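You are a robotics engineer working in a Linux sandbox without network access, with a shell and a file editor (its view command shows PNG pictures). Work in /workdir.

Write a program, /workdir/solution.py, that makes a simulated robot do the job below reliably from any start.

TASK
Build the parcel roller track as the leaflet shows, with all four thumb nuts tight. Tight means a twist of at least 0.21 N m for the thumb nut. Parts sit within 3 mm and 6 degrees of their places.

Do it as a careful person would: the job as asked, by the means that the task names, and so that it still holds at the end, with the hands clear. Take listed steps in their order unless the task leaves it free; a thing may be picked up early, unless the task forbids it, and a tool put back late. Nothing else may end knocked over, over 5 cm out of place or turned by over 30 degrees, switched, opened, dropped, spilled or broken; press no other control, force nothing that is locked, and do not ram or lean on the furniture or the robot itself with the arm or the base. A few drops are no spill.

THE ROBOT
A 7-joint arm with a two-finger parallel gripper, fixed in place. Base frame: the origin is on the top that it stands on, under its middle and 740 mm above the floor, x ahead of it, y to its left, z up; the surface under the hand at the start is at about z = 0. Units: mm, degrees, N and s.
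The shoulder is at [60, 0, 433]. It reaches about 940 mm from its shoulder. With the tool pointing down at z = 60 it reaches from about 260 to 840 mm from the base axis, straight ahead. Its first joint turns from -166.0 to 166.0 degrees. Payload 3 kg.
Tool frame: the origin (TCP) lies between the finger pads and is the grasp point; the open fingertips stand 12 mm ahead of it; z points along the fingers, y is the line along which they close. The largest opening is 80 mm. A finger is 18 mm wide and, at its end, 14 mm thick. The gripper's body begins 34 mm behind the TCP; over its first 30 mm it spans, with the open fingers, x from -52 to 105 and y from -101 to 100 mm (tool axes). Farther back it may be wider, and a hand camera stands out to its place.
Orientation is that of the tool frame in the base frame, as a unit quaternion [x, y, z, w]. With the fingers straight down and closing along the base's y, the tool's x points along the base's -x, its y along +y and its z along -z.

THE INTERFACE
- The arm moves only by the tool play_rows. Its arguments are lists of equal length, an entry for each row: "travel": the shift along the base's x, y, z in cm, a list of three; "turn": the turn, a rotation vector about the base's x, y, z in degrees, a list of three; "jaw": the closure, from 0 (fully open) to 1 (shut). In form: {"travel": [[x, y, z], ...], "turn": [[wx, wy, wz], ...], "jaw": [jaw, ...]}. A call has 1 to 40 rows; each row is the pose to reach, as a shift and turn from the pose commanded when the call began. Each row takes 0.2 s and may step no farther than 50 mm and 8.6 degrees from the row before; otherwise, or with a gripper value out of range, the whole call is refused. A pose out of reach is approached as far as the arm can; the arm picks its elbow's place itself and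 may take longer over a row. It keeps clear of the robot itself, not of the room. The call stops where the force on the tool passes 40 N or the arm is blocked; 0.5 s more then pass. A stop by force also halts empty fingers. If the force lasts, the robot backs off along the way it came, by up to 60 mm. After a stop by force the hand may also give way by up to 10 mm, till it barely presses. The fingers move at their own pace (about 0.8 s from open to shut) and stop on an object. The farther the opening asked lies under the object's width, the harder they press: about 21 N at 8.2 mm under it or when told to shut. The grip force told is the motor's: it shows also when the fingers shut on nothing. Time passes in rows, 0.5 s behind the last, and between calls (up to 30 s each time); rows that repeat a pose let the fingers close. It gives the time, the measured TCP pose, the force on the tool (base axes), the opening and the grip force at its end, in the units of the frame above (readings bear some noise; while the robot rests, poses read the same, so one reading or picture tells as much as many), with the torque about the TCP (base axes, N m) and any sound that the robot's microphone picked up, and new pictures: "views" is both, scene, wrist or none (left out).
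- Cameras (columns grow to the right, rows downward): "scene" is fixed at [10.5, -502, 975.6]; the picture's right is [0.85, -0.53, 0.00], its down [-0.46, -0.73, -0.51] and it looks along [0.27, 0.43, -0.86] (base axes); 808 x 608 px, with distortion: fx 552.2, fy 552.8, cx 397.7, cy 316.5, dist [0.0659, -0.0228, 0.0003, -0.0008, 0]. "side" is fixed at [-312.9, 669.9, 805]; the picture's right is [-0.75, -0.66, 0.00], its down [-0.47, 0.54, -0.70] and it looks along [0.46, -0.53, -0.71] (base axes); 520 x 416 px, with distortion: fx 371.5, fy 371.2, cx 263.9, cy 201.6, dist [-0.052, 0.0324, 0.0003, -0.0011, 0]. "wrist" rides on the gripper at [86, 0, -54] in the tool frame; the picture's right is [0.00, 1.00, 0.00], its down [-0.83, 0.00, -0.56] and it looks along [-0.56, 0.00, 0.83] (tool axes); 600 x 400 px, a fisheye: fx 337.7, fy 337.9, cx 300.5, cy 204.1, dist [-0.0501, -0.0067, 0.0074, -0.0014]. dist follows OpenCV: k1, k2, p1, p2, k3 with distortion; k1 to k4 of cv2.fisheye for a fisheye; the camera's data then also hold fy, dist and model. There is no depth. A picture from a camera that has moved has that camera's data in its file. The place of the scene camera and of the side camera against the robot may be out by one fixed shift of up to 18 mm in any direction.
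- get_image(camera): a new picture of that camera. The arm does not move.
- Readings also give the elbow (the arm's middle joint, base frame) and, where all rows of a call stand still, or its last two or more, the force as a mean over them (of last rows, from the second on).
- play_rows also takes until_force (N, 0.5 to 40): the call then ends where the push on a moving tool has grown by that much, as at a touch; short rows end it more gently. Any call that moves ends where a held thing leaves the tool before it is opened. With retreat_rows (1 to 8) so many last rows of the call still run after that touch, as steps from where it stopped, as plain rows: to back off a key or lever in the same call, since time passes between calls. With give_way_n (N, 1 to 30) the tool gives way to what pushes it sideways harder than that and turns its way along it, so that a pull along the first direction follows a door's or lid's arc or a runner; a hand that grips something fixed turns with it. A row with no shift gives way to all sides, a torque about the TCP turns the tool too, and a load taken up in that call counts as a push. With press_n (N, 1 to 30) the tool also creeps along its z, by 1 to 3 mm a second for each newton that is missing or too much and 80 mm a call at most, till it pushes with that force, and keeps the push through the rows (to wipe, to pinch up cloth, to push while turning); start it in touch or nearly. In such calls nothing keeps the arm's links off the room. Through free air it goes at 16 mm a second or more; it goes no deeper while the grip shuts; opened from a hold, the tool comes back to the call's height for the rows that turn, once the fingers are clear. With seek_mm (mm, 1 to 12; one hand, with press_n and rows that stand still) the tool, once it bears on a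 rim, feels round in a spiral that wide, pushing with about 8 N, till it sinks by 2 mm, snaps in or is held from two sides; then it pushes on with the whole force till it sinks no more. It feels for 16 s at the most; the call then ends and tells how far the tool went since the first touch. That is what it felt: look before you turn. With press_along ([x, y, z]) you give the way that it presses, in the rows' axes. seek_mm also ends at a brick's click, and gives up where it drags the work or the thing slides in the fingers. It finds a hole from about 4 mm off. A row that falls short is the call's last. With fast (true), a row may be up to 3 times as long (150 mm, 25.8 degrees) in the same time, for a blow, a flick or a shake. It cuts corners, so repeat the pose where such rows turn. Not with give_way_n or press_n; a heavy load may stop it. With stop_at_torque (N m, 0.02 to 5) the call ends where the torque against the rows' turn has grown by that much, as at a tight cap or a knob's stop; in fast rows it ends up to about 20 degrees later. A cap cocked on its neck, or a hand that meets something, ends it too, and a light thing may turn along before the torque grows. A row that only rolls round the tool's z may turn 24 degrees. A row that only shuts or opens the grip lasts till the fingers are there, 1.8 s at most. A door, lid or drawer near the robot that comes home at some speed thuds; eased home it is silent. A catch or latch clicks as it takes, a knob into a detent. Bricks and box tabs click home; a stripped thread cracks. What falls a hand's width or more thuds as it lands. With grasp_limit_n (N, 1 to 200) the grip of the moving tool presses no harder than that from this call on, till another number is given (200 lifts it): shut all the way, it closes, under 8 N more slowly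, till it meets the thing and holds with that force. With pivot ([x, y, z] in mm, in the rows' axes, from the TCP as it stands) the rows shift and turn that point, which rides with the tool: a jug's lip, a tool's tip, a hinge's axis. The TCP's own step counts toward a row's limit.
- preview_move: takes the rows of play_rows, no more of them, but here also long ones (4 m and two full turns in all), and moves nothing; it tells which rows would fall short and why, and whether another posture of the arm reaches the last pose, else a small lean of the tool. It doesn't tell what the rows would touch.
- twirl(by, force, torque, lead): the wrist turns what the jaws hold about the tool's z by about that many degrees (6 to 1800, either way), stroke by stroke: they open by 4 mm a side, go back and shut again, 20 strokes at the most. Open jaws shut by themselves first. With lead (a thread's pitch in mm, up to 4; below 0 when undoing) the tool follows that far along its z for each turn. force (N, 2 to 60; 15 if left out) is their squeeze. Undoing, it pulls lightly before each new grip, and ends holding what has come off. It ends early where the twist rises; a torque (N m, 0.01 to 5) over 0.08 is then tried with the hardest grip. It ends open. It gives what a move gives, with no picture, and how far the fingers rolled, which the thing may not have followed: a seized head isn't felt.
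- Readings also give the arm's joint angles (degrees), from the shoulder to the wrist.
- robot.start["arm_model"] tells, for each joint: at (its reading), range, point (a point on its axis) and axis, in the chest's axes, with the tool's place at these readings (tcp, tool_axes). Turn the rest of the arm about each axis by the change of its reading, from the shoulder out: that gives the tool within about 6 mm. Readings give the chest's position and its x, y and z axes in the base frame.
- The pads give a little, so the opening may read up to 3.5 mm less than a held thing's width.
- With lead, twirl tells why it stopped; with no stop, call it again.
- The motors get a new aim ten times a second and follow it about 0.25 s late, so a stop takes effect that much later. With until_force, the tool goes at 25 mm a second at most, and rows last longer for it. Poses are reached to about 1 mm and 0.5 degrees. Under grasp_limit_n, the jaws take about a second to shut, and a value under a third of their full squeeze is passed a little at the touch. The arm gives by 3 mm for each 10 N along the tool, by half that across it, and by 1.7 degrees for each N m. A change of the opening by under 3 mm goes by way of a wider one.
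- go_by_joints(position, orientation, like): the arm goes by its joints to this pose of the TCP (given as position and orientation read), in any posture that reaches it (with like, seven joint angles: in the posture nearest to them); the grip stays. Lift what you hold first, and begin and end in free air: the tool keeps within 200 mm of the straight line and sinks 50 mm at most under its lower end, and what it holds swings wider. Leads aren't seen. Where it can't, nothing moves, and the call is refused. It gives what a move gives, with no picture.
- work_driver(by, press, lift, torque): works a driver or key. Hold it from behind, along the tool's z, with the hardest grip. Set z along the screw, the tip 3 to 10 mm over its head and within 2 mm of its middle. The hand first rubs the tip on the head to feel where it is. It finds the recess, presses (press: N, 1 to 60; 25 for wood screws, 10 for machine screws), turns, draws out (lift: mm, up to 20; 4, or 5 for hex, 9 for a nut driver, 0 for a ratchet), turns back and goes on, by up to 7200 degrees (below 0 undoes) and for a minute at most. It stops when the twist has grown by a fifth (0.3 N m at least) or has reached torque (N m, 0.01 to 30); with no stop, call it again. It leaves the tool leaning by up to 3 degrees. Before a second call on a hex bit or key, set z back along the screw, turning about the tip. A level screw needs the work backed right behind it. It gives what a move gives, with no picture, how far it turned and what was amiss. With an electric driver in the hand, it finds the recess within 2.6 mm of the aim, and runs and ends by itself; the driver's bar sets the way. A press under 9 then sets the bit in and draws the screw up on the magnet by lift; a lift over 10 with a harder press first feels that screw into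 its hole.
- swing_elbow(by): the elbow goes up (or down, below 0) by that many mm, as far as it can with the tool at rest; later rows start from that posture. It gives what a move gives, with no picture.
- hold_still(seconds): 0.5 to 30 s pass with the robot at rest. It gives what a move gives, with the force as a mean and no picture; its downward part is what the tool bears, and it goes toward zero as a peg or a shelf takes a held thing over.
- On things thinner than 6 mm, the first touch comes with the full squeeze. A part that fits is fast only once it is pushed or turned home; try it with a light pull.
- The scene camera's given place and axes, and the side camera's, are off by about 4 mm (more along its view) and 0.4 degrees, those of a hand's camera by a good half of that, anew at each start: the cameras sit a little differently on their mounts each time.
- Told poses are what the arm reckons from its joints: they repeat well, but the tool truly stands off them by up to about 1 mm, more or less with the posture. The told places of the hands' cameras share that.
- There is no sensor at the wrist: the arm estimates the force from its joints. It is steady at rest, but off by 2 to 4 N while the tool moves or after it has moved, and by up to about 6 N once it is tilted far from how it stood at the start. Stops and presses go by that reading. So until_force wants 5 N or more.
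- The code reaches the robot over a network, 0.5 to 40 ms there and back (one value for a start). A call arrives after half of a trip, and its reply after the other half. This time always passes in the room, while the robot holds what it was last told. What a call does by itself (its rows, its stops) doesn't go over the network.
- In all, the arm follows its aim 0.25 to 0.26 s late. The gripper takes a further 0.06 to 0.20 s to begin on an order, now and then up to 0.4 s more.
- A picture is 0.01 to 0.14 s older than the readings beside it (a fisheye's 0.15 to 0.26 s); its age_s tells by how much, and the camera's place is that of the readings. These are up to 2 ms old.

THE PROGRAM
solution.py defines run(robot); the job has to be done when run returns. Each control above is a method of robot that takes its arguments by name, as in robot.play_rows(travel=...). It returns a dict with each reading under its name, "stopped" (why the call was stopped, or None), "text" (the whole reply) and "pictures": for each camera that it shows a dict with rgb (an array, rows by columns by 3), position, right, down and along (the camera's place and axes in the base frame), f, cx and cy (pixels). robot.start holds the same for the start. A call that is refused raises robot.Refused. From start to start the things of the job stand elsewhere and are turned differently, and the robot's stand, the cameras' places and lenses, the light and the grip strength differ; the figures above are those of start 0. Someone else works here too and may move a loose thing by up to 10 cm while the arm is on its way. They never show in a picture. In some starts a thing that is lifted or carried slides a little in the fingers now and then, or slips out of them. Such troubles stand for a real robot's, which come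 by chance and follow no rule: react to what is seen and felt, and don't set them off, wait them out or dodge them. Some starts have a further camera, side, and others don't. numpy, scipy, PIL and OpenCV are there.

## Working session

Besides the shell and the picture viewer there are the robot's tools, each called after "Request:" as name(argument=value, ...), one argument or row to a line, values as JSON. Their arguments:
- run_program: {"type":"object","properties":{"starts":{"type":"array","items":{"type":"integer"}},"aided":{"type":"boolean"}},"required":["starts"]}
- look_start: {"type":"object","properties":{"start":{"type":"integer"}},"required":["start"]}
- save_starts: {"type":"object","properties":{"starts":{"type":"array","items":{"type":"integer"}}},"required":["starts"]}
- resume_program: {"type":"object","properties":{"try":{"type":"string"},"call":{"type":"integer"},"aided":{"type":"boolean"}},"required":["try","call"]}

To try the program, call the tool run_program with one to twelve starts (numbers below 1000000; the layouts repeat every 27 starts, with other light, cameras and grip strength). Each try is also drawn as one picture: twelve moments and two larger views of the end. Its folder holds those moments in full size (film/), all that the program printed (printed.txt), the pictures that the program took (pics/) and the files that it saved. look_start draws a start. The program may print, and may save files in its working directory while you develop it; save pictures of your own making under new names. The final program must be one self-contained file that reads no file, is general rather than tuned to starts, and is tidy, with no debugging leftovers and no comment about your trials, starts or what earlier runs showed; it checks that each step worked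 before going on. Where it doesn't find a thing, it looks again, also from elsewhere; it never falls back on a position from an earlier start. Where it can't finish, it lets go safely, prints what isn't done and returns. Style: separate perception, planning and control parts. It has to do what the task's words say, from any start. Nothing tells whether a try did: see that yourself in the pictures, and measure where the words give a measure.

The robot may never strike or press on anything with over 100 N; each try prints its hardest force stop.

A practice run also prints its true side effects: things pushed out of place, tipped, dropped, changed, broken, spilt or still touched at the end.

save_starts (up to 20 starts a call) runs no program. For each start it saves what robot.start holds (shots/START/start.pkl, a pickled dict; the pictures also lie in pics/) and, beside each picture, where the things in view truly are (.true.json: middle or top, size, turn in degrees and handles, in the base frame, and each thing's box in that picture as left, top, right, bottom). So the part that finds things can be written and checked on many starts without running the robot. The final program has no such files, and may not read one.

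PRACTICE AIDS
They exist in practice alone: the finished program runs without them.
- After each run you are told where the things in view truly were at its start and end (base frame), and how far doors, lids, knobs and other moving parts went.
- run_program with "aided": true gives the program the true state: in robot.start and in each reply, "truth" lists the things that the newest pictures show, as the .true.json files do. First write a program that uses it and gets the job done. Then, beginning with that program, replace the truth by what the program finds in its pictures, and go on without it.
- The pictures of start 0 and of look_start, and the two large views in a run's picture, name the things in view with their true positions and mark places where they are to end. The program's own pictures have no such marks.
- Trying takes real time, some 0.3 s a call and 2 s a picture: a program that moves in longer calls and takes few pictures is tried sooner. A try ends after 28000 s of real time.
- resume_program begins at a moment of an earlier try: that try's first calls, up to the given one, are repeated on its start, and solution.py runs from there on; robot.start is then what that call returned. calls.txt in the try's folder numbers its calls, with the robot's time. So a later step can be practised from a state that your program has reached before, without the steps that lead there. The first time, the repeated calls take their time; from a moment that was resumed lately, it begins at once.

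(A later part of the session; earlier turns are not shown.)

```bash
cd /workdir/dev; cat src/25_scene.py src/30_views.py src/35_charts.py src/40_room.py
```

```text
def outline(*corners):
    return list(zip(corners, corners[1:] + corners[:1]))


TABLE_HALF = (399, 599)
TABLE = Model("table", [], None, 12.0, outline(*[
    (x * TABLE_HALF[0], y * TABLE_HALF[1], 0) for x, y in ((-1, -1), (1, -1), (1, 1), (-1, 1))]))
LEAFLET = Model("leaflet", [], None, 8.0,
                outline((0, -210, 0), (148.5, -210, 257.2), (148.5, 210, 257.2), (0, 210, 0)))

# In the table's axes, x towards the wall: wall, window sill and what the next tables carry.
FURNITURE = [Box.spanning((400, 900), (-2000, 2000), (-500, 2000)),
             Box.spanning((338, 400), (-2000, 2000), (296, 350)),
             Box.spanning((-400, 400), (680, 2000), (0, 100)),
             Box.spanning((-400, 400), (-2000, -680), (0, 100))]
LEAFLET_BOARD = Box(pose((76, 0, 128), pitch=30), (4, 212, 151))
GROUND = Box.spanning((-2000, 2000), (-2000, 2000), (-500, 0))
FRAME_BLOCK = Box.spanning((-187, 187), (-93, 93), (0, STUD_TOP))
RED_CROSSBAR = Box.spanning((130, 200), (-68, 68), (0, 75))


@dataclass(eq=False)
class Part:
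    """A part at a pose; stance and support tell how it was last seen."""
    model: Kind
    where: np.ndarray
    stance: Stance = None
    support: float = 0.0

    @property
    def solids(self):
        return placed(self.model.solids, self.where)

    def offset_from(self, where):
        """How far its ends are from where they would be at another pose."""
        return float(length(apply(self.where, self.model.ends) - apply(where, self.model.ends)).max())


def solids_of(parts):
    return [solid for part in parts for solid in part.solids]


@dataclass
class Room:
    table: np.ndarray
    leaflet: np.ndarray

    @property
    def furniture(self):
        solids = placed(FURNITURE, self.table) + [LEAFLET_BOARD.moved(self.leaflet)]
        return [solid.grown(2) for solid in solids]

    @property
    def cover(self):
        """What hides the table from the camera."""
        return OWN_BASE + self.furniture[1:2] + self.furniture[-1:]


@dataclass
class Scene:
    """What is known of the workplace.

    The built parts are kept in the frame's axes, and bare holds points of the table that no rack
    is near. felt holds spots where a finger met something, failed the tool poses that went wrong.
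    """
    room: Room
    frame: np.ndarray
    bare: np.ndarray = None
    loose: list = field(default_factory=list)
    built: list = field(default_factory=list)
    felt: list = field(default_factory=list)
    failed: list = field(default_factory=list)

    def work(self):
        """The solids of the frame and of all that has been built on it."""
        return placed(FRAME.solids + solids_of(self.built), self.frame)

    def things(self, without=None):
        return self.work() + solids_of(part for part in self.loose if part is not without)

    def obstacles(self, without=None):
        return [GROUND] + self.room.furniture + self.felt + self.things(without)

    def airspace(self, floor=58):
        """The generous bounds that the arm stays outside of; floor is the height of the clutter."""
        tall = [part.solids[0] for part in self.loose if part.where[2, 3] + part.model.half[2] > floor + 20]
        return [GROUND.grown(floor), FRAME_BLOCK.moved(self.frame)] + self.room.furniture + tall


# ======================================================================================
# Perception: pictures, and fitting a model's edges to them
# ======================================================================================

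CAMERA_MOUNT = pose((85.7, 0, -55.5), pitch=-34.24) @ pose(yaw=90)
SMALL_STEPS = twist(0.05 * np.eye(6))


def edge_field(colours):
    """Each pixel's edge strength (0 to 1), as a vector at twice the angle of its gradient."""
    levels = cv2.GaussianBlur(np.log(colours + 12), (0, 0), 0.8)
    across, down = (cv2.Sobel(levels, cv2.CV_32F, *order, scale=1 / 8) for order in ((1, 0), (0, 1)))
    vectors = np.stack([(across ** 2 - down ** 2).sum(axis=-1), 2 * (across * down).sum(axis=-1)], -1)
    return vectors / ((across ** 2 + down ** 2).sum(axis=-1, keepdims=True) + 0.003)


class View:
    """One picture of the hand camera, with the pose of the tool that took it."""

    def __init__(self, picture, tool, opening):
        self.tool, self.mount = tool, CAMERA_MOUNT
        self.focal = np.array([picture["f"], picture.get("fy", picture["f"])])
        self.centre = np.array([picture["cx"], picture["cy"]])
        self.distortion = np.array(picture["dist"][:4])
        self.image = np.asarray(picture["rgb"], np.float32)[..., :3]
        self.size = np.array(self.image.shape[1::-1])
        self.cover = placed(finger_solids(opening), tool)
        self.fields = {}

    @property
    def eye(self):
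        return apply(self.tool, self.mount[:3, 3])

    def from_pose(self, tool):
        """The same camera at another pose of the tool, to tell what it would show there."""
        other = copy.copy(self)
        other.tool, other.cover = tool, placed(finger_solids(80), tool)
        return other

    def behind(self, solids):
        """The same picture, with what the solids hide left out."""
        other = copy.copy(self)
        other.cover = self.cover + solids
        return other

    def sharpness(self, points):
        """A measure of how near and how steeply the camera looks down on the points."""
        rays = points - self.eye
        return 100 * np.abs(rays[..., 2]) / length(rays) ** 2

    def project(self, points):
        camera = self.tool @ self.mount
        local = (np.asarray(points) - camera[:3, 3]) @ camera[:3, :3]
        off_axis = np.maximum(length(local[..., :2]), 1e-9)
        angle = np.minimum(np.arctan2(off_axis, local[..., 2]), 1.4)
        bent = angle * np.polyval([*self.distortion[::-1], 1.0], angle ** 2)
        return local[..., :2] * (bent / off_axis)[..., None] * self.focal + self.centre

    def shows(self, points, cover=(), border=4):
        """Which points are inside the picture and not hidden by the fingers or by cover."""
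        pixels = self.project(points)
        inside = ((pixels > border) & (pixels < self.size - 1 - border)).all(axis=-1)
        inside &= (length(pixels - self.centre) < 335) & (pixels[..., 1] < self.size[1] - 25)
        inside[inside] = ~hidden([*self.cover, *cover], self.eye, points[inside])
        return inside

    def colours(self, pixels):
        grid = np.asarray(pixels, np.float32).reshape(len(pixels), -1, 2)
        found = cv2.remap(self.image, grid, None, cv2.INTER_LINEAR,
                          borderMode=cv2.BORDER_REPLICATE)
        return found.reshape(*np.shape(pixels)[:-1], 3)

    def layer(self, measure):
        if measure not in self.fields:
            self.fields[measure] = measure(self.image)
        return self.fields[measure]

    def edges(self, blur, tint=None):
        """The picture's edge field; with a tint, the edges of other colours count for less."""
        near = 1.0 if tint is None else cv2.dilate(self.layer(tint), np.ones((5, 5)))[..., None]
        return cv2.GaussianBlur(self.layer(edge_field) * (0.15 + 0.85 * near), (0, 0), blur)


class Trace:
    """Sample points on a model's visible edges in one view, and the contrast across them."""

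    STEP = 0.5

    def __init__(self, view, model, where, reach, cover=()):
        self.view, self.reach = view, reach
        eye = apply(inverse(where), view.eye)
        points, directions = model.edges(eye)
        seen = view.shows(apply(where, points), cover)
        self.points, self.directions = points[seen], directions[seen]
        self.pixels = view.project(apply(where, self.points))
        ahead = view.project(apply(where, self.points + 0.1 * self.directions))
        self.tangents = unit(ahead - self.pixels)
        self.normals = self.tangents[:, ::-1] * (-1, 1)
        self.offsets = np.arange(-reach, reach + 0.01, self.STEP)
        self.contrast, self.strength = self.measure(model.tint)

    def measure(self, tint):
        if not len(self.points):
            return np.zeros((2, 0, len(self.offsets)))
        across = np.arange(-self.reach - 2, self.reach + 2.01, self.STEP)
        line = self.pixels[:, None] + across[:, None] * self.normals[:, None]
        colours = np.mean([self.view.colours(line + slide * self.tangents[:, None])
                           for slide in (-1.2, 0, 1.2)], axis=0)
        contrast = length(colours[:, 6:-2] - colours[:, 2:-6])
        relative = contrast / (length(colours[:, 4:-4]) + 40)
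        strength = relative / (relative + 0.12)
        if tint is not None:
            share = tint(colours)
            strength *= 0.15 + 0.85 * np.maximum(share[:, 8:], share[:, :-8])
        return contrast, strength

    def slopes(self, where):
        """How far the points move across their edges for each mm and degree of the pose."""
        moved = self.view.project([apply(where @ step, self.points) for step in SMALL_STEPS])
        return ((moved - self.pixels) * self.normals).sum(axis=-1).T / 0.05

    def nearest_edges(self):
        """For each point, the offset of the most likely edge in the picture, and its weight."""
        left, middle, right = self.contrast[:, :-2], self.contrast[:, 1:-1], self.contrast[:, 2:]
        merit = np.where((middle >= left) & (middle > right), self.strength[:, 1:-1], 0)
        nearness = np.exp(-(self.offsets[1:-1] / self.reach) ** 2)
        pick = np.arange(len(merit)), (merit * nearness).argmax(axis=1)
        curve = np.minimum(left[pick] - 2 * middle[pick] + right[pick], -1e-6)
        fine = np.clip(0.5 * (left[pick] - right[pick]) / curve, -0.5, 0.5)
        return self.offsets[1:-1][pick[1]] + fine * self.STEP, merit[pick]


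@dataclass
class Fit:
    where: np.ndarray
    support: float
    spread: np.ndarray


def robust_step(rows, offsets, weights, prior, drift, scale):
    """A least-squares step that discounts stray edges and is held back by a prior."""
    stiffness = np.diag(1 / np.maximum(prior, 1e-4) ** 2)
    step = np.zeros(len(prior))
    for width in np.array([3, 2, 1.4, 1, 1]) * scale:
        trust = weights / (1 + ((offsets - rows @ step) / width) ** 2) ** 2
        normal = rows.T @ (rows * trust[:, None]) + stiffness
        step = np.linalg.solve(normal, rows.T @ (trust * offsets) - stiffness @ drift)
    return step, np.sqrt(np.diag(np.linalg.inv(normal)))


def visible_traces(model, where, views, reach, cover):
    traces = [Trace(view, model, where, reach, cover) for view in views]
    return [trace for trace in traces if len(trace.points)]


def edge_support(model, where, views, cover=()):
    """The mean strength of the edges that lie where the model has them."""
    found = [trace.nearest_edges() for trace in visible_traces(model, where, views, 2, cover)]
    if not found:
        return 0.0
    offsets, weights = (np.concatenate(column) for column in zip(*found))
    return float(np.mean(weights * np.exp(-(offsets / 1.3) ** 2)))


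def alignment(view, points, directions, poses, blur, tint=None):
    """For each of many poses, how well some points on a model's edges lie on the picture's."""
    def pixels_of(spots, frames):
        return view.project(spots @ frames[..., :3, :3].swapaxes(-1, -2) + frames[..., None, :3, 3])

    pixels = pixels_of(points, poses)
    tangents = unit(pixels_of(points + directions, poses) - pixels)
    found = cv2.remap(view.edges(blur, tint), np.float32(pixels), None, cv2.INTER_LINEAR)
    return (found[..., 0] * (tangents[..., 1] ** 2 - tangents[..., 0] ** 2)
            - found[..., 1] * 2 * tangents[..., 0] * tangents[..., 1]).sum(axis=1)


def scan(model, where, views, extent, cover=()):
    """The best pose on a grid of shifts and turns; extent gives the range of each of the six."""
    traces = visible_traces(model, where, views, 1, cover)
    if not traces:
        return where
    rows = np.vstack([trace.slopes(where) for trace in traces])
    pixel_range = np.percentile(np.abs(rows), 97, axis=0) * extent
    for stride in (2, 3, 4, 6, 9, 14, 20):
        counts = np.ceil(pixel_range / stride).astype(int)
        if np.prod(2 * counts + 1) < 1500:
            break
    poses = where @ twist(np.array(list(itertools.product(
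        *[np.linspace(-size, size, 2 * count + 1) for size, count in zip(extent, counts)]))))
    merit = 0.0
    for trace in traces:
        some = slice(None, None, 1 + len(rows) // 300)
        merit += alignment(trace.view, trace.points[some], trace.directions[some], poses,
                           stride / 2, model.tint)
    return poses[merit.argmax()]


def fit(model, where, views, prior, cover=(), reaches=(6, 4, 3, 2, 2)):
    """Moves the model onto the pictures' edges; prior tells how unsure each of the six is."""
    prior, drift = np.array(prior, float), np.zeros(6)
    spread = prior
    for reach in reaches:
        traces = visible_traces(model, where, views, reach, cover)
        if not traces:
            return Fit(where, 0.0, prior)
        rows = np.vstack([trace.slopes(where) for trace in traces])
        offsets, weights = (np.concatenate(column)
                            for column in zip(*[trace.nearest_edges() for trace in traces]))
        step, spread = robust_step(rows, offsets, weights, prior, drift, reach / 2.5)
        where, drift = where @ twist(step), drift + step
    return Fit(where, edge_support(model, where, views, cover), spread)


class Calibration:
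    """The camera's true mount and its white balance, from the open fingers in its pictures."""

    def __init__(self, views):
        own = [view.from_pose(np.eye(4)) for view in views]
        for view in own:
            view.cover = []
        starts = [pose(CAMERA_MOUNT[:3, 2] * depth) for depth in range(-18, 19, 6)]
        rough = [scan(OPEN_FINGERS, start, own, (7, 8, 6, 0, 0, 0)) for start in starts]
        found = max((fit(OPEN_FINGERS, where, own, (3, 3, 3, 0.25, 0.25, 0.25)) for where in rough),
                    key=lambda found: found.support)
        if found.support < 0.5:
            raise Trouble("the hand camera does not show the fingers")
        self.mount = inverse(found.where) @ CAMERA_MOUNT
        whites = np.vstack([view.colours(view.project(apply(found.where, FINGER_WHITE)))[:, None]
                            for view in own])[:, 0]
        whites = whites[whites.max(axis=1) <= np.median(whites.max(axis=1))]
        self.gain = np.float32(np.median(whites.mean(axis=1, keepdims=True) / whites, axis=0))

    def correct(self, view):
        view.mount, view.image, view.fields = self.mount, view.image * self.gain, {}
        return view


# ======================================================================================
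# Perception: charts of the table, and matching outlines on them
# ======================================================================================

class Chart:
    """A grid of cells on a level plane; its columns run along the origin's x, its rows along y."""

    def __init__(self, origin, half, cell):
        self.origin, self.cell = origin, cell
        x, y = np.meshgrid(*[np.arange(-size, size + 0.01, cell) for size in half])
        self.points = apply(origin, np.stack([x, y, np.zeros_like(x)], axis=-1))

    def mosaic(self, views, measure, cover=()):
        """The mean of measure(colours) over the views, the near and steep ones counting most.

        It also tells which cells any view shows.
        """
        size = self.points.shape[1::-1]
        total, weights = 0.0, np.zeros(size[::-1], np.float32)
        for view in views:
            coarse = self.points[1::3, 1::3]
            weight = view.shows(coarse, cover) * view.sharpness(coarse) ** 8
            weight = cv2.resize(weight.astype(np.float32), size, interpolation=cv2.INTER_NEAREST)
            weight = cv2.erode(weight, np.ones((3, 3), np.uint8))
            if weight.any():
                values = measure(view.colours(view.project(self.points)))
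                total = total + np.atleast_3d(values) * weight[..., None]
                weights += weight
        return total / np.maximum(weights, 1e-20)[..., None], weights > 0

    def matches(self, layers, template, reach, yaws, count=1, spacing=0.0, combine=sum):
        """The best (score, pose) pairs of a template(x, y, yaw), whose kernels take the layers in turn."""
        cells = int(reach / self.cell) + 1
        x, y = np.meshgrid(*[np.arange(-cells, cells + 1) * self.cell] * 2)
        best, best_yaw = np.full(layers.shape[:2], -np.inf), np.zeros(layers.shape[:2])
        planes = cv2.split(np.float32(layers))
        for yaw in yaws:
            cos, sin = np.cos(np.radians(yaw)), np.sin(np.radians(yaw))
            kernels = template(cos * x + sin * y, cos * y - sin * x, yaw)
            score = combine([cv2.filter2D(plane, -1, np.float32(kernel), borderType=cv2.BORDER_REPLICATE)
                             for plane, kernel in zip(itertools.cycle(planes), kernels)])
            best_yaw[score > best] = yaw
            best = np.maximum(best, score)
        peaks = np.argwhere(best == ndimage.maximum_filter(best, 1 + 2 * int(1 + spacing / self.cell)))
        peaks = sorted(map(tuple, peaks), key=lambda peak: -best[peak])[:count]
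        return [(float(best[peak]), pose(self.points[peak], heading(self.origin[:3, 0]) + best_yaw[peak]))
                for peak in peaks]


def mean_over(region):
    return region / max(region.sum(), 1e-9)


def oblong(x, y, half_length, half_width):
    return (np.abs(x) <= half_length) & (np.abs(y) <= half_width)


def outline_template(half_length, half_width, blur):
    """A rectangle's four sides, to be matched on an edge field."""
    def template(x, y, yaw):
        ends = np.exp(-((np.abs(x) - half_length) / blur) ** 2) * (np.abs(y) < half_width)
        sides = np.exp(-((np.abs(y) - half_width) / blur) ** 2) * (np.abs(x) < half_length)
        kernel = (ends - sides) / (ends + sides).sum()
        return kernel * np.cos(np.radians(2 * yaw)), kernel * np.sin(np.radians(2 * yaw))
    return template


# ======================================================================================
# Perception: the room and the frame
# ======================================================================================

FRAME_SUPPORT = 0.2


def find_room(views):
    """The table by its outline, and the leaflet that stands at its far side."""
    chart = Chart(pose((300, 0, 0)), (760, 1000), 8)
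    edges, _ = chart.mosaic(views, edge_field, OWN_BASE)
    (_, table), = chart.matches(edges, outline_template(*TABLE_HALF, 7), 730, np.arange(-90, 90, 1.5))
    if (table[:3, 3] - SHOULDER) @ table[:3, 0] < 0:
        table = table @ pose(yaw=180)
    table = scan(TABLE, table, views, (12, 12, 0, 0, 0, 1.2), OWN_BASE)
    table = fit(TABLE, table, views, (8, 8, 0, 0, 0, 1), OWN_BASE)
    stands = table.where @ twist([(x, y, 3, 0, 0, yaw) for x, y, yaw in itertools.product(
        range(110, 270, 7), range(-300, 300, 9), range(-8, 9, 2))])
    points, directions = (column[::5] for column in LEAFLET.edges(SHOULDER))
    merit = sum(alignment(view, points, directions, stands, 2.5) for view in views)
    leaflet = scan(LEAFLET, stands[merit.argmax()], views, (6, 6, 0, 0, 2, 1.5))
    leaflet = fit(LEAFLET, leaflet, views, (5, 5, 2, 0, 2, 1))
    if min(table.support, leaflet.support) < 0.15:
        raise Trouble("the table and the leaflet were not made out")
    return Room(table.where, leaflet.where)


def frame_template(x, y, yaw):
    """The frame from above, to be matched on a blue and a red layer."""
    rails = oblong(x, np.abs(y) - 78, 185, 11)
    blue_bars, red_bar = oblong(np.abs(x + 82.5) - 82.5, y, 13, 62), oblong(x - 165, y, 13, 62)
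    around = oblong(x, y, 205, 110) & ~rails & ~blue_bars
    return (mean_over(rails | blue_bars) - mean_over(around), 0.4 * mean_over(red_bar))


def find_frame(room, views, built=()):
    """The frame's pose, anywhere on the table; built are the parts on it, in its axes."""
    chart = Chart(raised(room.table, 22), TABLE_HALF, 5)
    layers, _ = chart.mosaic(views, lambda colours: np.dstack([blue(colours), red(colours)]),
                             room.cover)
    places = [shifted(where, (0, 0, -where[2, 3])) for _, where in chart.matches(
        layers, frame_template, 235, range(0, 360, 3), 4 if built else 1)]
    found = max((measure_frame(where, best_views(views, where, 4, room.cover), 12 if built else 6,
                               room.cover, built) for where in places), key=lambda found: found.support)
    if found.support < 0.7 * FRAME_SUPPORT:
        raise Trouble("the frame was not found")
    return found.where


def measure_frame(where, views, doubt, cover, built=()):
    """The frame's fit on the table, near a pose that is known to within about doubt."""
    def hiding(frame):
        return cover + placed(solids_of(built), frame)

    where = scan(FRAME, where, views, (doubt, doubt, 0, 0, 0, doubt / 3), hiding(where))
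    return fit(FRAME, where, views, (2, 2, 0, 0, 0, 0.7), hiding(where), (4, 3, 2, 2))


def find_bare_table(room, views):
    """Points of the table that are a finger's length away from the wooden racks and from its rim."""
    chart = Chart(raised(room.table, 4), TABLE_HALF, 8)
    warmth, seen = chart.mosaic(views, lambda colours: excess_of(colours, (1, 0, -1)), room.cover)
    plain = seen & (warmth[..., 0] < np.median(warmth[seen]) + 0.17)
    room_around = ndimage.distance_transform_edt(np.pad(plain, 1))[1:-1, 1:-1] * chart.cell
    return chart.points[room_around > 40] * (1, 1, 0)


def best_views(views, where, count, cover=()):
    """The views that show a place best."""
    points = apply(where, [(-8, 0, 0), (8, 0, 0), (0, -8, 0), (0, 8, 0), (0, 0, 8)]) + (0, 0, 3)
    merits = np.array([(view.shows(points, cover) * view.sharpness(points)).mean() for view in views])
    return [views[index] for index in np.argsort(-merits)[:count] if merits[index] > 0.35 * merits.max()]
```

```bash
cd /workdir/dev; cat src/45_parts.py src/70_arm.py src/75_scout.py
```

```text
# ======================================================================================
# Perception: the loose parts
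# ======================================================================================

def part_template(kind, stance):
    """A part from above against each side of its surroundings."""
    half_length, half_width = stance.outline

    def round_template(x, y, yaw):
        radius, sector = np.hypot(x, y), np.round(np.arctan2(y, x) / np.pi * 3) % 6
        body = mean_over((radius > 5 * stance.is_round) & (radius < np.mean(stance.outline)))
        bore = 0.3 * stance.is_round * (body - mean_over(radius < 3.5))
        around = np.abs(radius - half_width - 6) < 3.5
        return [body + bore - mean_over(around & (sector == index)) for index in range(6)]

    def oblong_template(x, y, yaw):
        ends = oblong(np.abs(x) - half_length - 7, y, 5, half_width)
        return [mean_over(oblong(x - end * half_length / 2, y, half_length / 2, half_width))
                - 0.85 * mean_over(oblong(x - end * half_length / 2, y - side * (half_width + 6), half_length / 2, 4))
                - 0.15 * mean_over(ends) for end in (-1, 1) for side in (-1, 1)]

    return round_template if kind.is_ring else oblong_template


def weakest(scores):
    return 0.85 * np.min(scores, axis=0) + 0.15 * np.mean(scores, axis=0)


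def guesses(kind, stance, area, half, views, cover):
    """The places in an area that look most like a part from above, the likeliest first."""
    reach = np.hypot(*stance.outline) + 14
    chart = Chart(raised(area, np.mean(stance.heights) + kind.half[2] / 2), half, np.clip(reach / 35, 1.5, 3.5))
    layer, seen = chart.mosaic(views, kind.look, cover)
    if not seen.any():
        return []
    layer = layer[tuple(ndimage.distance_transform_edt(~seen, return_distances=False, return_indices=True))]
    yaws = [0] if kind.is_ring else np.arange(0, 180, 400 / reach)
    matches = chart.matches(layer, part_template(kind, stance), reach, yaws, 150, 12, weakest)
    return [raised(where, -kind.half[2] / 2) for score, where in matches if score > 0.12]


def overlaps(part, solids):
    """Whether much of a part lies in the solids or right under them."""
    points = apply(part.where, part.model.skin) + np.outer((0, 7, 14), (0, 0, 1))[:, None]
    return np.mean(np.min([solid.distance(points) for solid in solids], axis=(0, 1)) < 3) > 0.3


def leeway(stance, shift, rise, sway):
    """The range of a part's six shifts and turns, if its outline is known to within shift."""
    turn = 0 if stance.is_round else np.degrees(shift / max(stance.outline[0] - 12, 18))
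    to_part = np.abs(stance.turn[:3, :3].T)
    return np.r_[to_part @ (shift, shift, rise), to_part @ (*np.multiply(stance.sway, sway), turn)]


def likeness(part, views, cover):
    """How much a part's skin has the look of its kind."""
    points, shares = apply(part.where, part.model.skin * (1, 1, abs(part.where[2, 2]))), [0.0]
    reach = 15 * part.model.is_ring
    patch = Chart(pose(), (1.3 * reach,) * 2, 1.3).points
    for view in views:
        shares += [part.model.look(view.colours(view.project(point + patch)))[reach, reach]
                   for point in points[view.shows(points, cover)]]
    return float(np.mean(shares))


def examine(part, views, cover, rise):
    """The part as the views show it, near a rough pose whose height may be off by rise."""
    kind, stance = part.model, part.stance

    def improved(best, start, extent):
        found = fit(kind, scan(kind, start, views, extent, cover), views,
                    np.minimum(leeway(stance, 5, rise / 2, 1), 5), cover)
        is_better = found.support > best.support and found.where[2, 3] > stance.heights[0] - 4
        return found if is_better else best

    best = improved(Fit(part.where, 0.0, None), part.where, leeway(stance, 7, rise, max(stance.sway) > 8))
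    if kind.is_bar:
        best = improved(best, best.where, (45, 0, 0, 0, 0, 0))
    else:
        best = improved(best, part.where, leeway(stance, 12, 0, 0) * (1 if kind.is_ring else (2, 0.7, 1, 1, 1, 0.6)))
    best = improved(best, best.where, leeway(stance, 2.5, rise / 2, 0.7))
    part = Part(kind, best.where, stance)
    part.support = best.support * (likeness(part, views, cover) > 0.22)
    return part


def views_of(part, views, cover):
    """The views that show a part's ends best."""
    chosen = [view for end in part.model.ends for view in best_views(
        views, part.where @ pose(end), 3 if part.model.is_ring else 2, cover)]
    return [view for view in views if view in chosen]


def distinct(parts):
    """The parts, best first, without those that lie where a better one does."""
    kept = []
    for part in sorted(parts, key=lambda part: -part.support):
        if not any(overlaps(part, other.solids) for other in kept):
            kept.append(part)
    return kept


def find_parts(kind, count, area, half, views, cover, known):
    """Up to count parts of a kind in an area of the table, other than the known solids."""
    def best_reading(where, stance):
        turns = (0, 45, 90, 135) if kind.is_ring and not stance.is_round else (0,)
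        parts = [Part(kind, where @ pose(yaw=turn) @ stance.turn, stance) for turn in turns]
        hiding = cover + [solid for solid in known if solid.distance(where[:3, 3]) < kind.half[0] + 30]
        chosen = views_of(parts[0], views, hiding)
        return max((examine(part, chosen, hiding, np.ptp(stance.heights) / 2) for part in parts),
                   key=lambda part: part.support)

    found, sure = [], []
    for stance in kind.stances:
        tries = count - len(sure) + 5
        for where in guesses(kind, stance, area, half, views, cover):
            if overlaps(Part(kind, where), known + solids_of(sure)):
                continue
            part = best_reading(where, stance)
            if part.support > 0.8 * kind.sure and not overlaps(part, known):
                found = distinct(found + [part])
            sure, tries = [part for part in found if part.support > kind.sure], tries - 1
            if len(sure) == count:
                return sure
            if tries == 0:
                break
    return found[:count]


def fit_held(load, view):
    """The pose in the tool's axes of a part that may have shifted or swung between the fingers."""
    kind, expected = load.model, view.tool @ load.where
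    lengthwise, roll = (0 if kind.is_bar else 1), (0 if kind.is_roller else 0.3)
    prior = (lengthwise, 0.3, 1, roll, 1, 0 if kind.is_ring else 0.3)
    found = fit(kind, expected, [view], prior)
    for extent, margin in (((9 * lengthwise, 0, 0, 0, 0, 0), 0.02), ((7 * lengthwise, 0, 7, 0, 14, 0), 0.05)):
        other = fit(kind, scan(kind, expected, [view], extent), [view], prior)
        found = other if other.support > found.support + margin else found
    return Part(kind, inverse(view.tool) @ found.where, support=found.support)


def fit_seated(kind, seat, views, cover):
    """A part that should be at its seat, but may have stuck above it."""
    height = 14 if kind.is_ring else 5
    prior = (1, 1, 2, 0, 0, 0) if kind.is_ring else (1, 1, 2, 0 if kind.is_roller else 2, 1.5, 0.5)
    near = fit(kind, seat, views, prior, cover)
    extent = (0, 0, height, 0, 0 if kind.is_ring else np.degrees(height / kind.half[0]), 0)
    far = fit(kind, scan(kind, raised(seat, height), views, extent, cover), views, prior, cover)
    found = far if far.support > near.support + 0.02 else near
    part = Part(kind, found.where, kind.stances[0])
    part.support = found.support * (likeness(part, views, cover) > (0.3 if kind.tint else -np.inf))
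    return part


# ======================================================================================
# Control: the arm
# ======================================================================================

class Slip(Trouble):
    """A part has left the fingers."""

    def __init__(self, part):
        super().__init__(f"the {part.model.name} slipped out of the fingers")
        self.part = part


class Arm:
    """Moves the robot and keeps its latest readings; load is the held part in the tool's axes."""

    def __init__(self, robot):
        self.robot, self.calibration, self.load, self.held_at = robot, None, None, 0.0
        self.note(robot.start)
        self.jaw = 1 - self.opening / 80

    def note(self, reply):
        self.tool = pose(reply["position"])
        self.tool[:3, :3] = Rotation.from_quat(reply["orientation"]).as_matrix()
        self.joints, self.opening = np.array(reply["joint angles"], float), reply["finger_gap"]
        if reply.get("stopped"):  # DEBUG
            print("   stop:", reply["stopped"][:110], self.tool[:3, 3].round(1))  # DEBUG
        if self.load and self.opening < max(self.held_at - 8, 1.5):
            lost, self.load = self.carried_part(), None
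            raise Slip(lost)
        return reply

    def carried_part(self):
        return Part(self.load.model, self.tool @ self.load.where, self.load.model.stances[0])

    def carried_solids(self):
        return self.carried_part().solids if self.load else []

    def rows(self, shifts, turns=None, **options):
        turns = np.zeros(np.shape(shifts)) if turns is None else turns
        return self.note(self.robot.play_rows(
            travel=(np.asarray(shifts) / 10).tolist(), turn=np.asarray(turns).tolist(),
            jaw=[self.jaw] * len(shifts), **options))

    def move(self, goal, step=25.0, **guards):
        """Moves the tool straight to a pose, and tells whether nothing stopped it."""
        shift, turn = goal[:3, 3] - self.tool[:3, 3], rotation_vector(goal @ inverse(self.tool))
        count = int(np.clip(np.ceil(max(length(shift) / step, length(turn) / 8)), 1, 38))
        shares = np.minimum(np.arange(1, count + 2) / count, 1)[:, None]
        return not self.rows(shares * shift, shares * turn, **guards)["stopped"]

    def error(self, goal):
        return float(length(goal[:3, 3] - self.tool[:3, 3]))

    def settle(self, goal, within):
        """Works off the small error that a move leaves."""
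        for _ in range(2):
            if self.error(goal) > within or length(rotation_vector(goal @ inverse(self.tool))) > within / 2:
                self.move(goal)

    def rise(self, height):
        """Lifts the tool straight up to a height."""
        if self.tool[2, 3] < height - 1:
            self.move(raised(self.tool, height - self.tool[2, 3]), 15)

    def wiggle(self, depth, radius):
        """Sinks in small circles, so that a held part finds its way past an edge."""
        rows = np.arange(1, 19)
        radii = radius * np.minimum(np.minimum(rows, 18 - rows) / 2, 1)
        shifts = np.c_[radii * np.cos(rows * np.pi / 3), radii * np.sin(rows * np.pi / 3), -depth * rows / 18]
        self.rows(np.vstack([shifts, shifts[-1]]), until_force=18)

    def roll(self, by, push=0.0, **guards):
        """Rolls the tool about its z after a small push along it; tells if nothing stopped it."""
        axis = self.tool[:3, 2]
        angles = np.r_[np.linspace(0, by, 2 + int(abs(by) / 23)), by]
        return not self.rows(np.tile(push * axis, (len(angles), 1)), np.outer(angles, axis), **guards)["stopped"]

    def grip(self, opening):
        self.load = None
        self.jaw = float(np.clip(1 - opening / 80, 0, 1))
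        self.rows(np.zeros((1, 3)))

    def look(self):
        reply = self.rows(np.zeros((1, 3)), views="wrist")
        view = View(reply["pictures"]["wrist"], self.tool, self.opening)
        return self.calibration.correct(view) if self.calibration else view

    def swing(self, joints):
        tool = link_frames(joints)[-1][0]
        if self.note(self.robot.go_by_joints(
                position=tool[:3, 3].tolist(), like=joints.tolist(),
                orientation=Rotation.from_matrix(tool[:3, :3]).as_quat().tolist()))["stopped"]:
            self.rows(np.zeros((2, 3)))
            raise Trouble("the arm was stopped on its way")

    def travel(self, goal, solids):
        """Brings the arm to a posture along a free route, and tells whether there was one."""
        hand, barred = hand_spheres(self.opening, self.load), []
        strides = np.array([45, 35, 45, 35, 40, 35, 70]) * (1 if self.load else 1.6)
        while len(barred) < 5:
            route = plan_route(self.joints, goal, hand, solids, barred)
            try:
                for start, end in route:
                    count = 1 + int(np.abs((end - start) / strides).max())
                    for joints in np.linspace(start, end, count + 1)[1:]:
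                        self.swing(joints)
                return bool(route)
            except self.robot.Refused:
                print("   refused", self.joints.round(), joints.round())  # DEBUG
                barred.append((self.joints, end))
        return False


# ======================================================================================
# Control: looking around
# ======================================================================================

class Scout:
    """Takes the pictures and keeps the scene up to date."""

    def __init__(self, arm):
        self.arm, self.scene, self.surveys = arm, None, 0

    @property
    def hand(self):
        return hand_spheres(self.arm.opening, self.arm.load)

    def look_from(self, lookouts, airspace=None):
        views = []
        for joints in lookouts:
            if joints is not None and self.arm.travel(joints, airspace or self.scene.airspace()):
                views.append(self.arm.look().behind(self.arm.carried_solids()))
        return views

    def overview(self):
        """Pictures from high up, from other places each time."""
        airspace = self.scene.airspace() if self.scene else [GROUND.grown(200)]
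        tools = first_lookouts(wrapped(17 * self.surveys, 45))
        self.surveys += 1
        self.arm.grip(80)
        views = self.look_from([best_stance(tool, self.hand, airspace)[1] for tool in tools], airspace)
        if self.arm.calibration is None:
            self.arm.calibration = Calibration(views)
            views = [self.arm.calibration.correct(view) for view in views]
        return views

    def survey(self, steps):
        """Looks over the whole table for the frame and for the parts that the steps need."""
        views = self.overview()
        room = self.scene.room if self.scene else find_room(views)
        views += self.look_from(plan_survey(room, views[0], views, 9 + 4 * (self.surveys > 1)),
                                [GROUND.grown(100)] + room.furniture)
        built = self.scene.built if self.scene else []
        room = find_room(views)
        scene = self.scene = Scene(room, find_frame(room, views, built), find_bare_table(room, views), built=built)
        for kind in KINDS:
            scene.loose += self.find(kind, sum(step.kind is kind for step in steps), room.table, TABLE_HALF, views)
        print("survey", descr(scene.frame), [f"{p.model.name[:2]}{p.support*100:.0f}" for p in scene.loose])  # DEBUG
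        self.gauge()

    def find(self, kind, count, area, half, views):
        scene = self.scene
        known = (scene.things() + OWN_BASE + [LEAFLET_BOARD.grown(6).moved(scene.room.leaflet)]
                 + [RED_CROSSBAR.moved(scene.frame)] * (kind is END_STOP))
        return find_parts(kind, count, area, half, views, scene.room.cover + scene.work(), known) if count else []

    def search(self, part):
        """Looks for a part around the place where it was last known, and tells if it found it."""
        spot, views = part.where[:3, 3] * (1, 1, 0), []
        for _ in range(2):
            eye = views[0].eye if views else None
            views += self.look_from([plan_look(self.scene, spot, 280, self.hand, other_eye=eye)[1]])
        found = self.find(part.model, 1, pose(spot), (150, 150), views) if views else []
        print("   search", [(descr(p.where), round(p.support, 2)) for p in found])  # DEBUG
        self.scene.loose += found
        return bool(found)

    def sight_frame(self, views, doubt):
        scene = self.scene
        return measure_frame(scene.frame, views, doubt, scene.room.cover + solids_of(scene.loose), scene.built)

    def frame_stands(self, views, within):
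        """Whether the views show the frame where it was last measured."""
        found = self.sight_frame(views, 5)
        studs = np.c_[STUDS, np.zeros(4)]
        shift = length(apply(found.where, studs) - apply(self.scene.frame, studs)).max()
        print("   frame", round(shift, 1), round(found.support, 2))  # DEBUG
        return found.support > 1.5 * FRAME_SUPPORT and shift < within

    def gauge(self, within=0.0):
        """Measures the frame anew, unless it stands within so much of its place; returns the views."""
        scene = self.scene
        looks = sorted(plan_frame_looks(scene, self.hand), key=lambda joints: length(joints - self.arm.joints))
        views = self.look_from(looks[:1])
        if within and self.frame_stands(views, within):
            return views
        views += self.look_from(looks[1:])
        found = self.sight_frame(views, 5)
        print("   gauge", descr(inverse(scene.frame) @ found.where)[[0, 1, 3]], round(found.support, 2))  # DEBUG
        if found.support < 1.5 * FRAME_SUPPORT:
            views += self.look_from(plan_survey(scene.room, self.arm.look(), views, 4))
            scene.frame = find_frame(scene.room, views, scene.built)
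            views = self.look_from(plan_frame_looks(scene, self.hand))
            found = self.sight_frame(views, 8)
        scene.frame = found.where
        return views

    def refresh(self, part, views):
        """Corrects a loose part's pose by the views; if they don't show it, it is searched for."""
        cover = self.scene.room.cover + self.scene.things(part)
        found = examine(part, views, cover, 5)
        last = edge_support(part.model, found.where, views[-1:], cover)
        print("   see", descr(found.where), (found.where - part.where)[:3, 3], round(found.support, 2), round(last, 2))  # DEBUG
        if found.support < 0.7 * part.model.sure or last < 0.5 * part.model.sure:
            self.scene.loose.remove(part)
            self.search(part)
            raise Trouble(f"the {part.model.name} was not where it had been seen")
        part.where = found.where

    def locate(self, part, hover):
        """Looks at a loose part and its neighbours from close by, elsewhere than from hover."""
        kind, scene = part.model, self.scene
        eye = None if hover is None else apply(hover, CAMERA_MOUNT[:3, 3])
        targets = apply(part.where, kind.ends if kind.is_bar else [(0, 0, 0)])
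        axis = part.where[:3, 0] * (not kind.is_ring)
        views = self.look_from([plan_look(scene, target, 150, self.hand, other_eye=eye, axis=axis)[1]
                                for target in targets])
        if views:
            self.refresh(part, views)
        for other in scene.loose:
            if other is not part and gap(other.solids, *outline_spheres(kind, part.where)) < 40:
                found = examine(other, views, scene.room.cover + scene.things(other), 0)
                if found.support > other.model.sure:
                    other.where = found.where
        return views

    def inspect(self, kind, seat, views):
        """The part that has been let go over a seat (in the frame's axes), as the views show it."""
        scene = self.scene
        others = [part for part in scene.built if not np.array_equal(part.where, seat)]
        cover = scene.room.cover + placed(FRAME.solids + solids_of(others), scene.frame)
        found = fit_seated(kind, scene.frame @ seat, views, cover)
        print("   seat", descr(inverse(scene.frame @ seat) @ found.where), round(found.support, 2))  # DEBUG
        return found
```

```bash
cd /workdir/dev; cat src/50_kinematics.py src/55_paths.py src/58_lookouts.py
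```

```text
# ======================================================================================
# Planning: the arm's postures and paths
# ======================================================================================

SHOULDER = np.array([60.0, 0.0, 433.0])
LINKS = ((0, 0, 0), (0, 0, -90), (0, 316, 90), (82.5, 0, 90), (-82.5, 384, -90), (0, 0, 90),
         (88, 0, 90))
JOINT_SIGN = np.array([1, 1, 1, -1, 1, -1, 1])
JOINT_ZERO = np.array([0, 0, 0, 0, 0, 180, 0])
JOINT_RANGE = np.array([[-164, 164], [-99, 99], [-164, 164], [6, 174], [-164, 164], [-33, 179],
                        [-209, 119]])
WRIST_TO_TOOL = pose((0, 0, 207), yaw=180)


def sphere_row(start, end, radius, count):
    return np.c_[np.linspace(start, end, count), np.full(count, radius)]


LINK_SPHERES = (
    (2, sphere_row((0, 0, -200), (0, 0, -70), 64, 3)),
    (3, sphere_row((0, 0, -55), (0, 0, 55), 64, 3)),
    (4, sphere_row((0, 0, -300), (0, 0, -220), 62, 2)),
    (4, sphere_row((0, 65, -170), (0, 85, -60), 38, 3)),
    (4, sphere_row((0, 75, 0), (0, 0, 0), 55, 2)),
    (6, sphere_row((0, 0, -35), (0, 0, 70), 50, 4)),
    (6, sphere_row((20, 35, 84), (45, 45, 84), 28, 2)),
)
HAND_SPHERES = np.vstack([
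    sphere_row((0, -82, -53), (0, 82, -53), 22, 9),
    sphere_row((0, -76, -78), (0, 76, -78), 30, 5),
    [(90, 0, -60, 22), (60, 0, -80, 14), (-40, 0, -56, 18), (-40, 0, -76, 18)],
])
OWN_BASE = [
    Box.spanning((-200, 152), (-130, 178), (66, 102)),
    Rod.upright(105, (0, 66)),
    Rod.upright(78, (100, 300), SHOULDER[:2]),
    Rod.upright(66, (300, 433), SHOULDER[:2]),
    Box.spanning((-95, 60), (-95, 95), (100, 225)),
    Rod.upright(45, (100, 1500), (-155, 130)),
]


def link_frames(joints):
    """The frames of the seven links and the tool, for postures along the first axis."""
    angles = np.radians(np.atleast_2d(joints) * JOINT_SIGN + JOINT_ZERO)
    frame, frames = pose(SHOULDER), []
    for (offset, rise, tilt), angle in zip(LINKS, angles.T):
        turn = np.tile(pose((0, 0, rise)), (len(angle), 1, 1))
        turn[:, 0, 0] = turn[:, 1, 1] = np.cos(angle)
        turn[:, 1, 0], turn[:, 0, 1] = np.sin(angle), -np.sin(angle)
        frame = frame @ pose((offset, 0, 0), roll=tilt) @ turn
        frames.append(frame)
    return frames + [frame @ WRIST_TO_TOOL]


def postures(tool, margin=3.0):
    """The joint angles that reach a tool pose, sampled along the arm's free self-motion."""
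    def dot(first, second):
        return (first * second).sum(axis=-1)

    last = tool @ inverse(WRIST_TO_TOOL)
    q7 = np.radians(np.arange(JOINT_RANGE[6, 0], JOINT_RANGE[6, 1], 1.5))
    q7, branch = np.tile(q7, 2), np.repeat([-1, 1], len(q7))
    x6 = np.outer(np.cos(q7), last[:3, 0]) - np.outer(np.sin(q7), last[:3, 1])
    y6 = np.tile(-last[:3, 2], (len(q7), 1))
    z6 = np.cross(x6, y6)
    reach = last[:3, 3] - LINKS[6][0] * x6 - SHOULDER
    upper, fore, offset = LINKS[2][1], LINKS[4][1], LINKS[3][0]
    bones = np.hypot([upper, fore], offset)
    with np.errstate(invalid="ignore"):
        bend = np.arccos((dot(reach, reach) - bones @ bones) / (2 * bones.prod()))
        q4 = -bend - np.arctan2(offset, [upper, fore]).sum()
        along = fore - offset * np.sin(q4) + upper * np.cos(q4)
        q6 = (np.arctan2(dot(reach, x6), dot(reach, y6))
              + branch * np.arccos(along / np.hypot(dot(reach, x6), dot(reach, y6))))
        z5 = np.sin(q6)[:, None] * x6 + np.cos(q6)[:, None] * y6
        x5 = np.cos(q6)[:, None] * x6 - np.sin(q6)[:, None] * y6
        x4 = -unit(reach - along[:, None] * z5)
        z4 = np.cross(x4, z5)
        q5 = np.arctan2(-dot(x5, z4), dot(x5, x4))
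        z3 = np.sin(q4)[:, None] * x4 + np.cos(q4)[:, None] * z5
        x3 = np.cos(q4)[:, None] * x4 - np.sin(q4)[:, None] * z5
        found = []
        for side in (1, -1):
            q1 = np.arctan2(side * z3[:, 1], side * z3[:, 0])
            z2 = np.c_[-np.sin(q1), np.cos(q1), np.zeros(len(q1))]
            q3 = np.arctan2(dot(x3, z2), dot(x3, np.cross(z2, z3)))
            found.append(np.c_[q1, side * np.arccos(z3[:, 2]), q3, q4, q5, q6, q7])
        joints = (np.degrees(np.vstack(found)) - JOINT_ZERO) * JOINT_SIGN
        middle = JOINT_RANGE.mean(axis=1)
        joints = middle + wrapped(joints - middle)
        return joints[limit_room(joints) >= margin]


def within_reach(tool):
    """A quick test that rules out most of the poses that are too far away."""
    flange = inverse(tool @ inverse(WRIST_TO_TOOL))
    x, y, z = apply(flange, SHOULDER)
    return np.hypot(np.hypot(x, y) - LINKS[6][0], z) < 719


def limit_room(joints):
    """How far the postures are from their nearest joint limit."""
    return np.minimum(joints - JOINT_RANGE[:, 0], JOINT_RANGE[:, 1] - joints).min(axis=-1)


def carried(frames, spheres):
    return np.einsum("nij,sj->nsi", frames[:, :3, :3], spheres[:, :3]) + frames[:, None, :3, 3]


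def arm_spheres(frames, hand=HAND_SPHERES):
    """Centres and radii of spheres that cover the arm from the upper arm to the hand."""
    groups = LINK_SPHERES + ((7, hand),)
    return (np.concatenate([carried(frames[link], spheres) for link, spheres in groups], axis=1),
            np.concatenate([spheres[:, 3] for _, spheres in groups]))


def own_gap(frames, hand=HAND_SPHERES):
    """How far the wrist and the hand stay from the robot's base, shoulder and upper arm."""
    centres, radii = arm_spheres(frames, hand)
    trunk = np.vstack([sphere_row((0, 0, -60), (0, 0, 60), 64, 3), [(0, -110, 0, 62)]])
    outer, outer_radii = centres[:, 11:], radii[11:]
    between = length(outer[:, :, None] - carried(frames[1], trunk)[:, None])
    return np.minimum((between - outer_radii[:, None] - trunk[:, 3]).min(axis=(1, 2)),
                      gap(OWN_BASE, outer, outer_radii))


OWN_BERTH = 28.0  # go_by_joints wants about this much room between the hand and the robot
FINGER_SPHERES = np.array([(x, y, z, 3.0) for x in (-6, 0, 6) for y, z in (
    (3, 9), (11, 6), (11.3, 0), (12, -6), (17.5, -12), (23, -19), (25, -27))])


def outline_spheres(kind, where):
    """Centres and radii of a row of spheres that covers a part."""
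    girth = max(kind.half[1:])
    reach = max(kind.half[0] - girth, 0)
    row = sphere_row(*apply(where, [(-reach, 0, 0), (reach, 0, 0)]), girth, 1 + int(reach / 12))
    return row[:, :3], row[:, 3]


def hand_spheres(opening, load=None):
    """Spheres on the hand, its fingers and a load (a part in the tool's axes)."""
    finger = FINGER_SPHERES + (0, opening / 2, 0, 0)
    spheres = [HAND_SPHERES, finger, finger * (1, -1, 1, 1)]
    if load is not None:
        spheres.append(np.column_stack(outline_spheres(load.model, load.where)))
    return np.vstack(spheres)


def arm_gap(frames, solids):
    """How far the links from the upper arm to the wrist stay from the solids."""
    return gap(solids, *arm_spheres(frames, HAND_SPHERES[:0]))


def shortfall(value, wanted):
    return np.maximum(wanted - value, 0)


def strain(joints):
    """A cost for postures near joint limits, stretched out, or with elbow or wrist swung aside."""
    return (np.abs(joints[:, 2]) / 30 + np.abs(joints[:, 4]) / 60 + shortfall(joints[:, 1], -20) / 20
            + shortfall(limit_room(joints), 15) / 3 + shortfall(joints[:, 3], 60) / 10)


def crowding(ways, opening, solids):
    """For each of some series of tool poses, a cost for the hand's nearness to the solids."""
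    ways, hand = np.asarray(ways), hand_spheres(opening)
    centres = carried(ways.reshape(-1, 4, 4), hand).reshape(len(ways), -1, 3)
    radii = np.tile(hand[:, 3], ways.shape[1])
    gaps = np.array([(solid.distance(centres) - radii).min(axis=1) for solid in solids
                     if solid.distance(ways[:, -1, :3, 3]).min() < 190]).T
    return np.where((gaps > -4).all(axis=1),
                    length(shortfall(gaps, 6)) / 2 + 5 * length(shortfall(gaps, 0)), np.inf)


def easy_postures(tool, hand, solids, berth=OWN_BERTH):
    """The postures that reach a tool pose with room to spare, and a cost for each."""
    joints = postures(tool)[::2]
    frames = link_frames(joints)
    own, room = own_gap(frames, hand), arm_gap(frames, solids)
    costs = strain(joints) + shortfall(own, 25) / 5 + shortfall(room, 40) / 8
    usable = (own > berth) & (room > 12)
    return joints[usable], costs[usable]


def best_stance(tool, hand, solids, onward=None):
    """The cost and the posture of the easiest way to a tool pose, and on to some easy postures."""
    joints, costs = easy_postures(tool, hand, solids)
    if len(joints) and onward is not None:
        jumps = np.abs(joints[:, None] - onward[0]).max(axis=-1)
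        costs = (costs + onward[1][jumps.argmin(axis=1)]
                 + np.where(jumps.min(axis=1) < 36, jumps.min(axis=1) / 15, np.inf)) / 2
    return (costs.min(), joints[costs.argmin()]) if np.isfinite(costs).any() else (np.inf, None)


def clearances(joints, hand, solids):
    frames = link_frames(joints)
    return gap(solids, *arm_spheres(frames, hand)), own_gap(frames, hand)


def leg_is_free(start, end, hand, solids, berth):
    """Whether a straight move of the joints keeps clear of the solids and of the robot itself."""
    count = 3 + int(np.abs(end - start)[:4].max() / 2 + np.abs(end - start)[4:].max() / 6)
    return all(gaps.min() > min(wanted, gaps[0], gaps[-1]) - 2 for wanted, gaps in zip(
        (berth, OWN_BERTH), clearances(np.linspace(start, end, count), hand, solids)))


def nearest_postures(tools, joints):
    """For each of the tool poses that can be reached, the posture most like a given one."""
    options = [postures(tool, 6) for tool in tools]
    return [found[length(found - joints).argmin()] for found in options if len(found)]


def way_out(joints, hand, solids):
    """Postures that lead step by step from a tight place into the open."""
    chain, shifts = [joints], 45 * unit(np.array(list(itertools.product((-1, 0, 1), (-1, 0, 1), (0, 1)))))
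    for _ in range(6):
        tool = link_frames(chain[-1])[-1][0]
        options = np.array(chain[-1:] + nearest_postures([shifted(tool, shift) for shift in shifts], chain[-1]))
        frames = link_frames(options)
        gaps = [gap([solid], *arm_spheres(frames, hand)) for solid in solids] + [own_gap(frames, hand)]
        chain.append(options[(np.exp(-np.array(gaps) / 30).sum(axis=0) + length(options - chain[-1]) / 600).argmin()])
    return chain[1:]


HIGH_BENDS = ((-20, 0, 157, 0, 44), (-3, 0, 139, 0, 44), (-13, 0, 138, 0, 55))


def detours(start, goal):
    """Postures that may serve as way points: over both ends, and high up between them."""
    found, bearings = [], []
    for joints in (start, goal):
        tool = link_frames(joints)[-1][0]
        outward = (tool[:3, 3] - SHOULDER) * (1, 1, 0)
        bearings.append(heading(outward))
        inward = unit(outward) * np.clip(400 - length(outward), -130, 130)
        found += nearest_postures([shifted(tool, shift) for shift in (
            (0, 0, 90), inward * 0.5 + (0, 0, 30), inward + (0, 0, 110))], joints)
    for bearing, share in itertools.product((*bearings, np.mean(bearings)), (0, 0.5, 1)):
        roll = np.clip(start[6] + share * (goal[6] - start[6]), *(JOINT_RANGE[6] + (10, -10)))
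        found += [np.array([bearing, *bends, roll]) for bends in HIGH_BENDS]
    for near, far in ((start, goal), (goal, start)):
        for share in (0.33, 0.66):
            found.append(np.array([near[0], -5, near[2] / 2, 150, near[4] * share, 15,
                                   np.clip(near[6] * share + far[6] * (1 - share), -195, 105)]))
    return found


def shortest_route(nodes, hand, solids, barred, berth):
    """The shortest free chain of postures from the first node to the second, as (from, to) legs."""
    room, own = clearances(np.array(nodes), hand, solids)
    usable = {1, *np.flatnonzero((room > berth) & (own > OWN_BERTH))}
    weights = np.array([1.5, 1.5, 1, 1, 0.5, 0.5, 0.3])
    queue, reached = [(0.0, 0.0, (0,))], set()
    while queue:
        _, spent, chain = heapq.heappop(queue)
        last, leg = chain[-1], [nodes[index] for index in chain[-2:]]
        if last in reached or (last and (any(np.allclose(other, leg, atol=8) for other in barred)
                                         or not leg_is_free(*leg, hand, solids, berth))):
            continue
        if last == 1:
            return [(nodes[first], nodes[second]) for first, second in zip(chain, chain[1:])]
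        reached.add(last)
        for index in usable - reached:
            cost = spent + 15 + length((nodes[index] - nodes[last]) * weights)
            heapq.heappush(queue, (cost + length((nodes[1] - nodes[index]) * weights), cost,
                                   chain + (index,)))
    return []


def plan_route(start, goal, hand, solids, barred=()):
    """The legs of a free route that has none of the barred ones; there may be none."""
    route = shortest_route([start, goal] + detours(start, goal), hand, solids, barred, 28)
    if route:
        return route
    out, back = way_out(start, hand, solids), way_out(goal, hand, solids)
    nodes = [start, goal] + out + back + detours(out[-1], back[-1])
    return shortest_route(nodes, hand, solids, barred, 28) or shortest_route(nodes, hand, solids, barred, 14)


# ======================================================================================
# Planning: where to look from
# ======================================================================================

def lookout(bearing, radius, height, pitch):
    return pose(SHOULDER * (1, 1, 0), bearing) @ pose((radius, 0, height), pitch=pitch) @ DOWN


def first_lookouts(offset=0.0):
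    """High poses near the robot, which are safe before anything is known of the room."""
    return [lookout(bearing + offset, 380, 330, 15) for bearing in (90, 45, 0, -45, -90)]


def plan_survey(room, camera, views, count):
    """Postures for further pictures, which show best what the views have shown least."""
    cells = Chart(room.table, TABLE_HALF, 40).points.reshape(-1, 3)

    def merit(view):
        return view.shows(cells, room.cover) * (view.sharpness(cells) / 0.27) ** 4

    seen = sum(merit(view) for view in views)
    tools = [lookout(*place) for place in itertools.product(
        range(-120, 121, 15), range(340, 741, 80), (240,), (10, 32))]
    tools = [tool for tool in tools if all(apart(tool, view.tool) > 20 for view in views)]
    merits = np.array([merit(camera.from_pose(tool)) for tool in tools])
    chosen, hand = [], hand_spheres(80)
    while len(chosen) < count and merits.any():
        best = np.log((seen + merits + 0.08) / (seen + 0.08)).sum(axis=1).argmax()
        if gap(room.furniture, carried(tools[best][None], hand), hand[:, 3])[0] > 30:
            effort, joints = best_stance(tools[best], hand, room.furniture)
            if effort < 4:
                chosen.append(joints)
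                seen = seen + merits[best]
        merits[best] = 0
    return sorted(chosen, key=lambda joints: joints[0])


def plan_look(scene, target, distance, hand, yaws=range(0, 360, 30), other_eye=None, axis=np.zeros(3)):
    """An easy posture from which the camera sees a point.

    It keeps away from another camera place; a distance along a part's axis doesn't count for that.
    """
    bearing, airspace, options = heading(target - SHOULDER), scene.airspace(), []
    for lean, yaw, stretch in itertools.product((0, -15, 15, -30, 30, -45), yaws, (1, 1.25, 1.6)):
        aim = apply(CAMERA_MOUNT, np.array([0, -0.2, 0.98]) * distance * stretch)
        tool = pose(target, bearing, lean) @ pose(yaw=yaw - bearing) @ DOWN @ pose(-aim)
        eye = apply(tool, CAMERA_MOUNT[:3, 3])
        sight = unit(eye - target)
        cost = 6 * (stretch - 1) + shortfall(sight[2], 0.92) * 12 + abs(lean) / 30
        if other_eye is not None:
            parallax = sight - unit(other_eye - target)
            cost += shortfall(length(parallax - parallax @ axis * axis), 0.5) * 10
        options.append((cost, tool, eye))
    best = np.inf, None
    for cost, tool, eye in sorted(options, key=lambda option: option[0]):
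        if cost + 0.7 >= best[0]:
            break
        if (gap(airspace, carried(tool[None], hand), hand[:, 3])[0] > 14
                and not hidden(scene.room.cover, eye, target[None])[0]):
            effort, joints = best_stance(tool, hand, airspace)
            best = min(best, (cost + effort, joints), key=lambda option: option[0])
    return best


def plan_frame_looks(scene, hand):
    """Postures that show the whole frame, if possible from its two long sides."""
    middle, yaw = apply(scene.frame, (0, 0, 30)), heading(scene.frame[:3, 0])
    looks = [plan_look(scene, middle, 235, hand, yaw + side + np.array([0, -20, 20]))
             for side in (90, -90)]
    return [joints for _, joints in looks if joints is not None]
```

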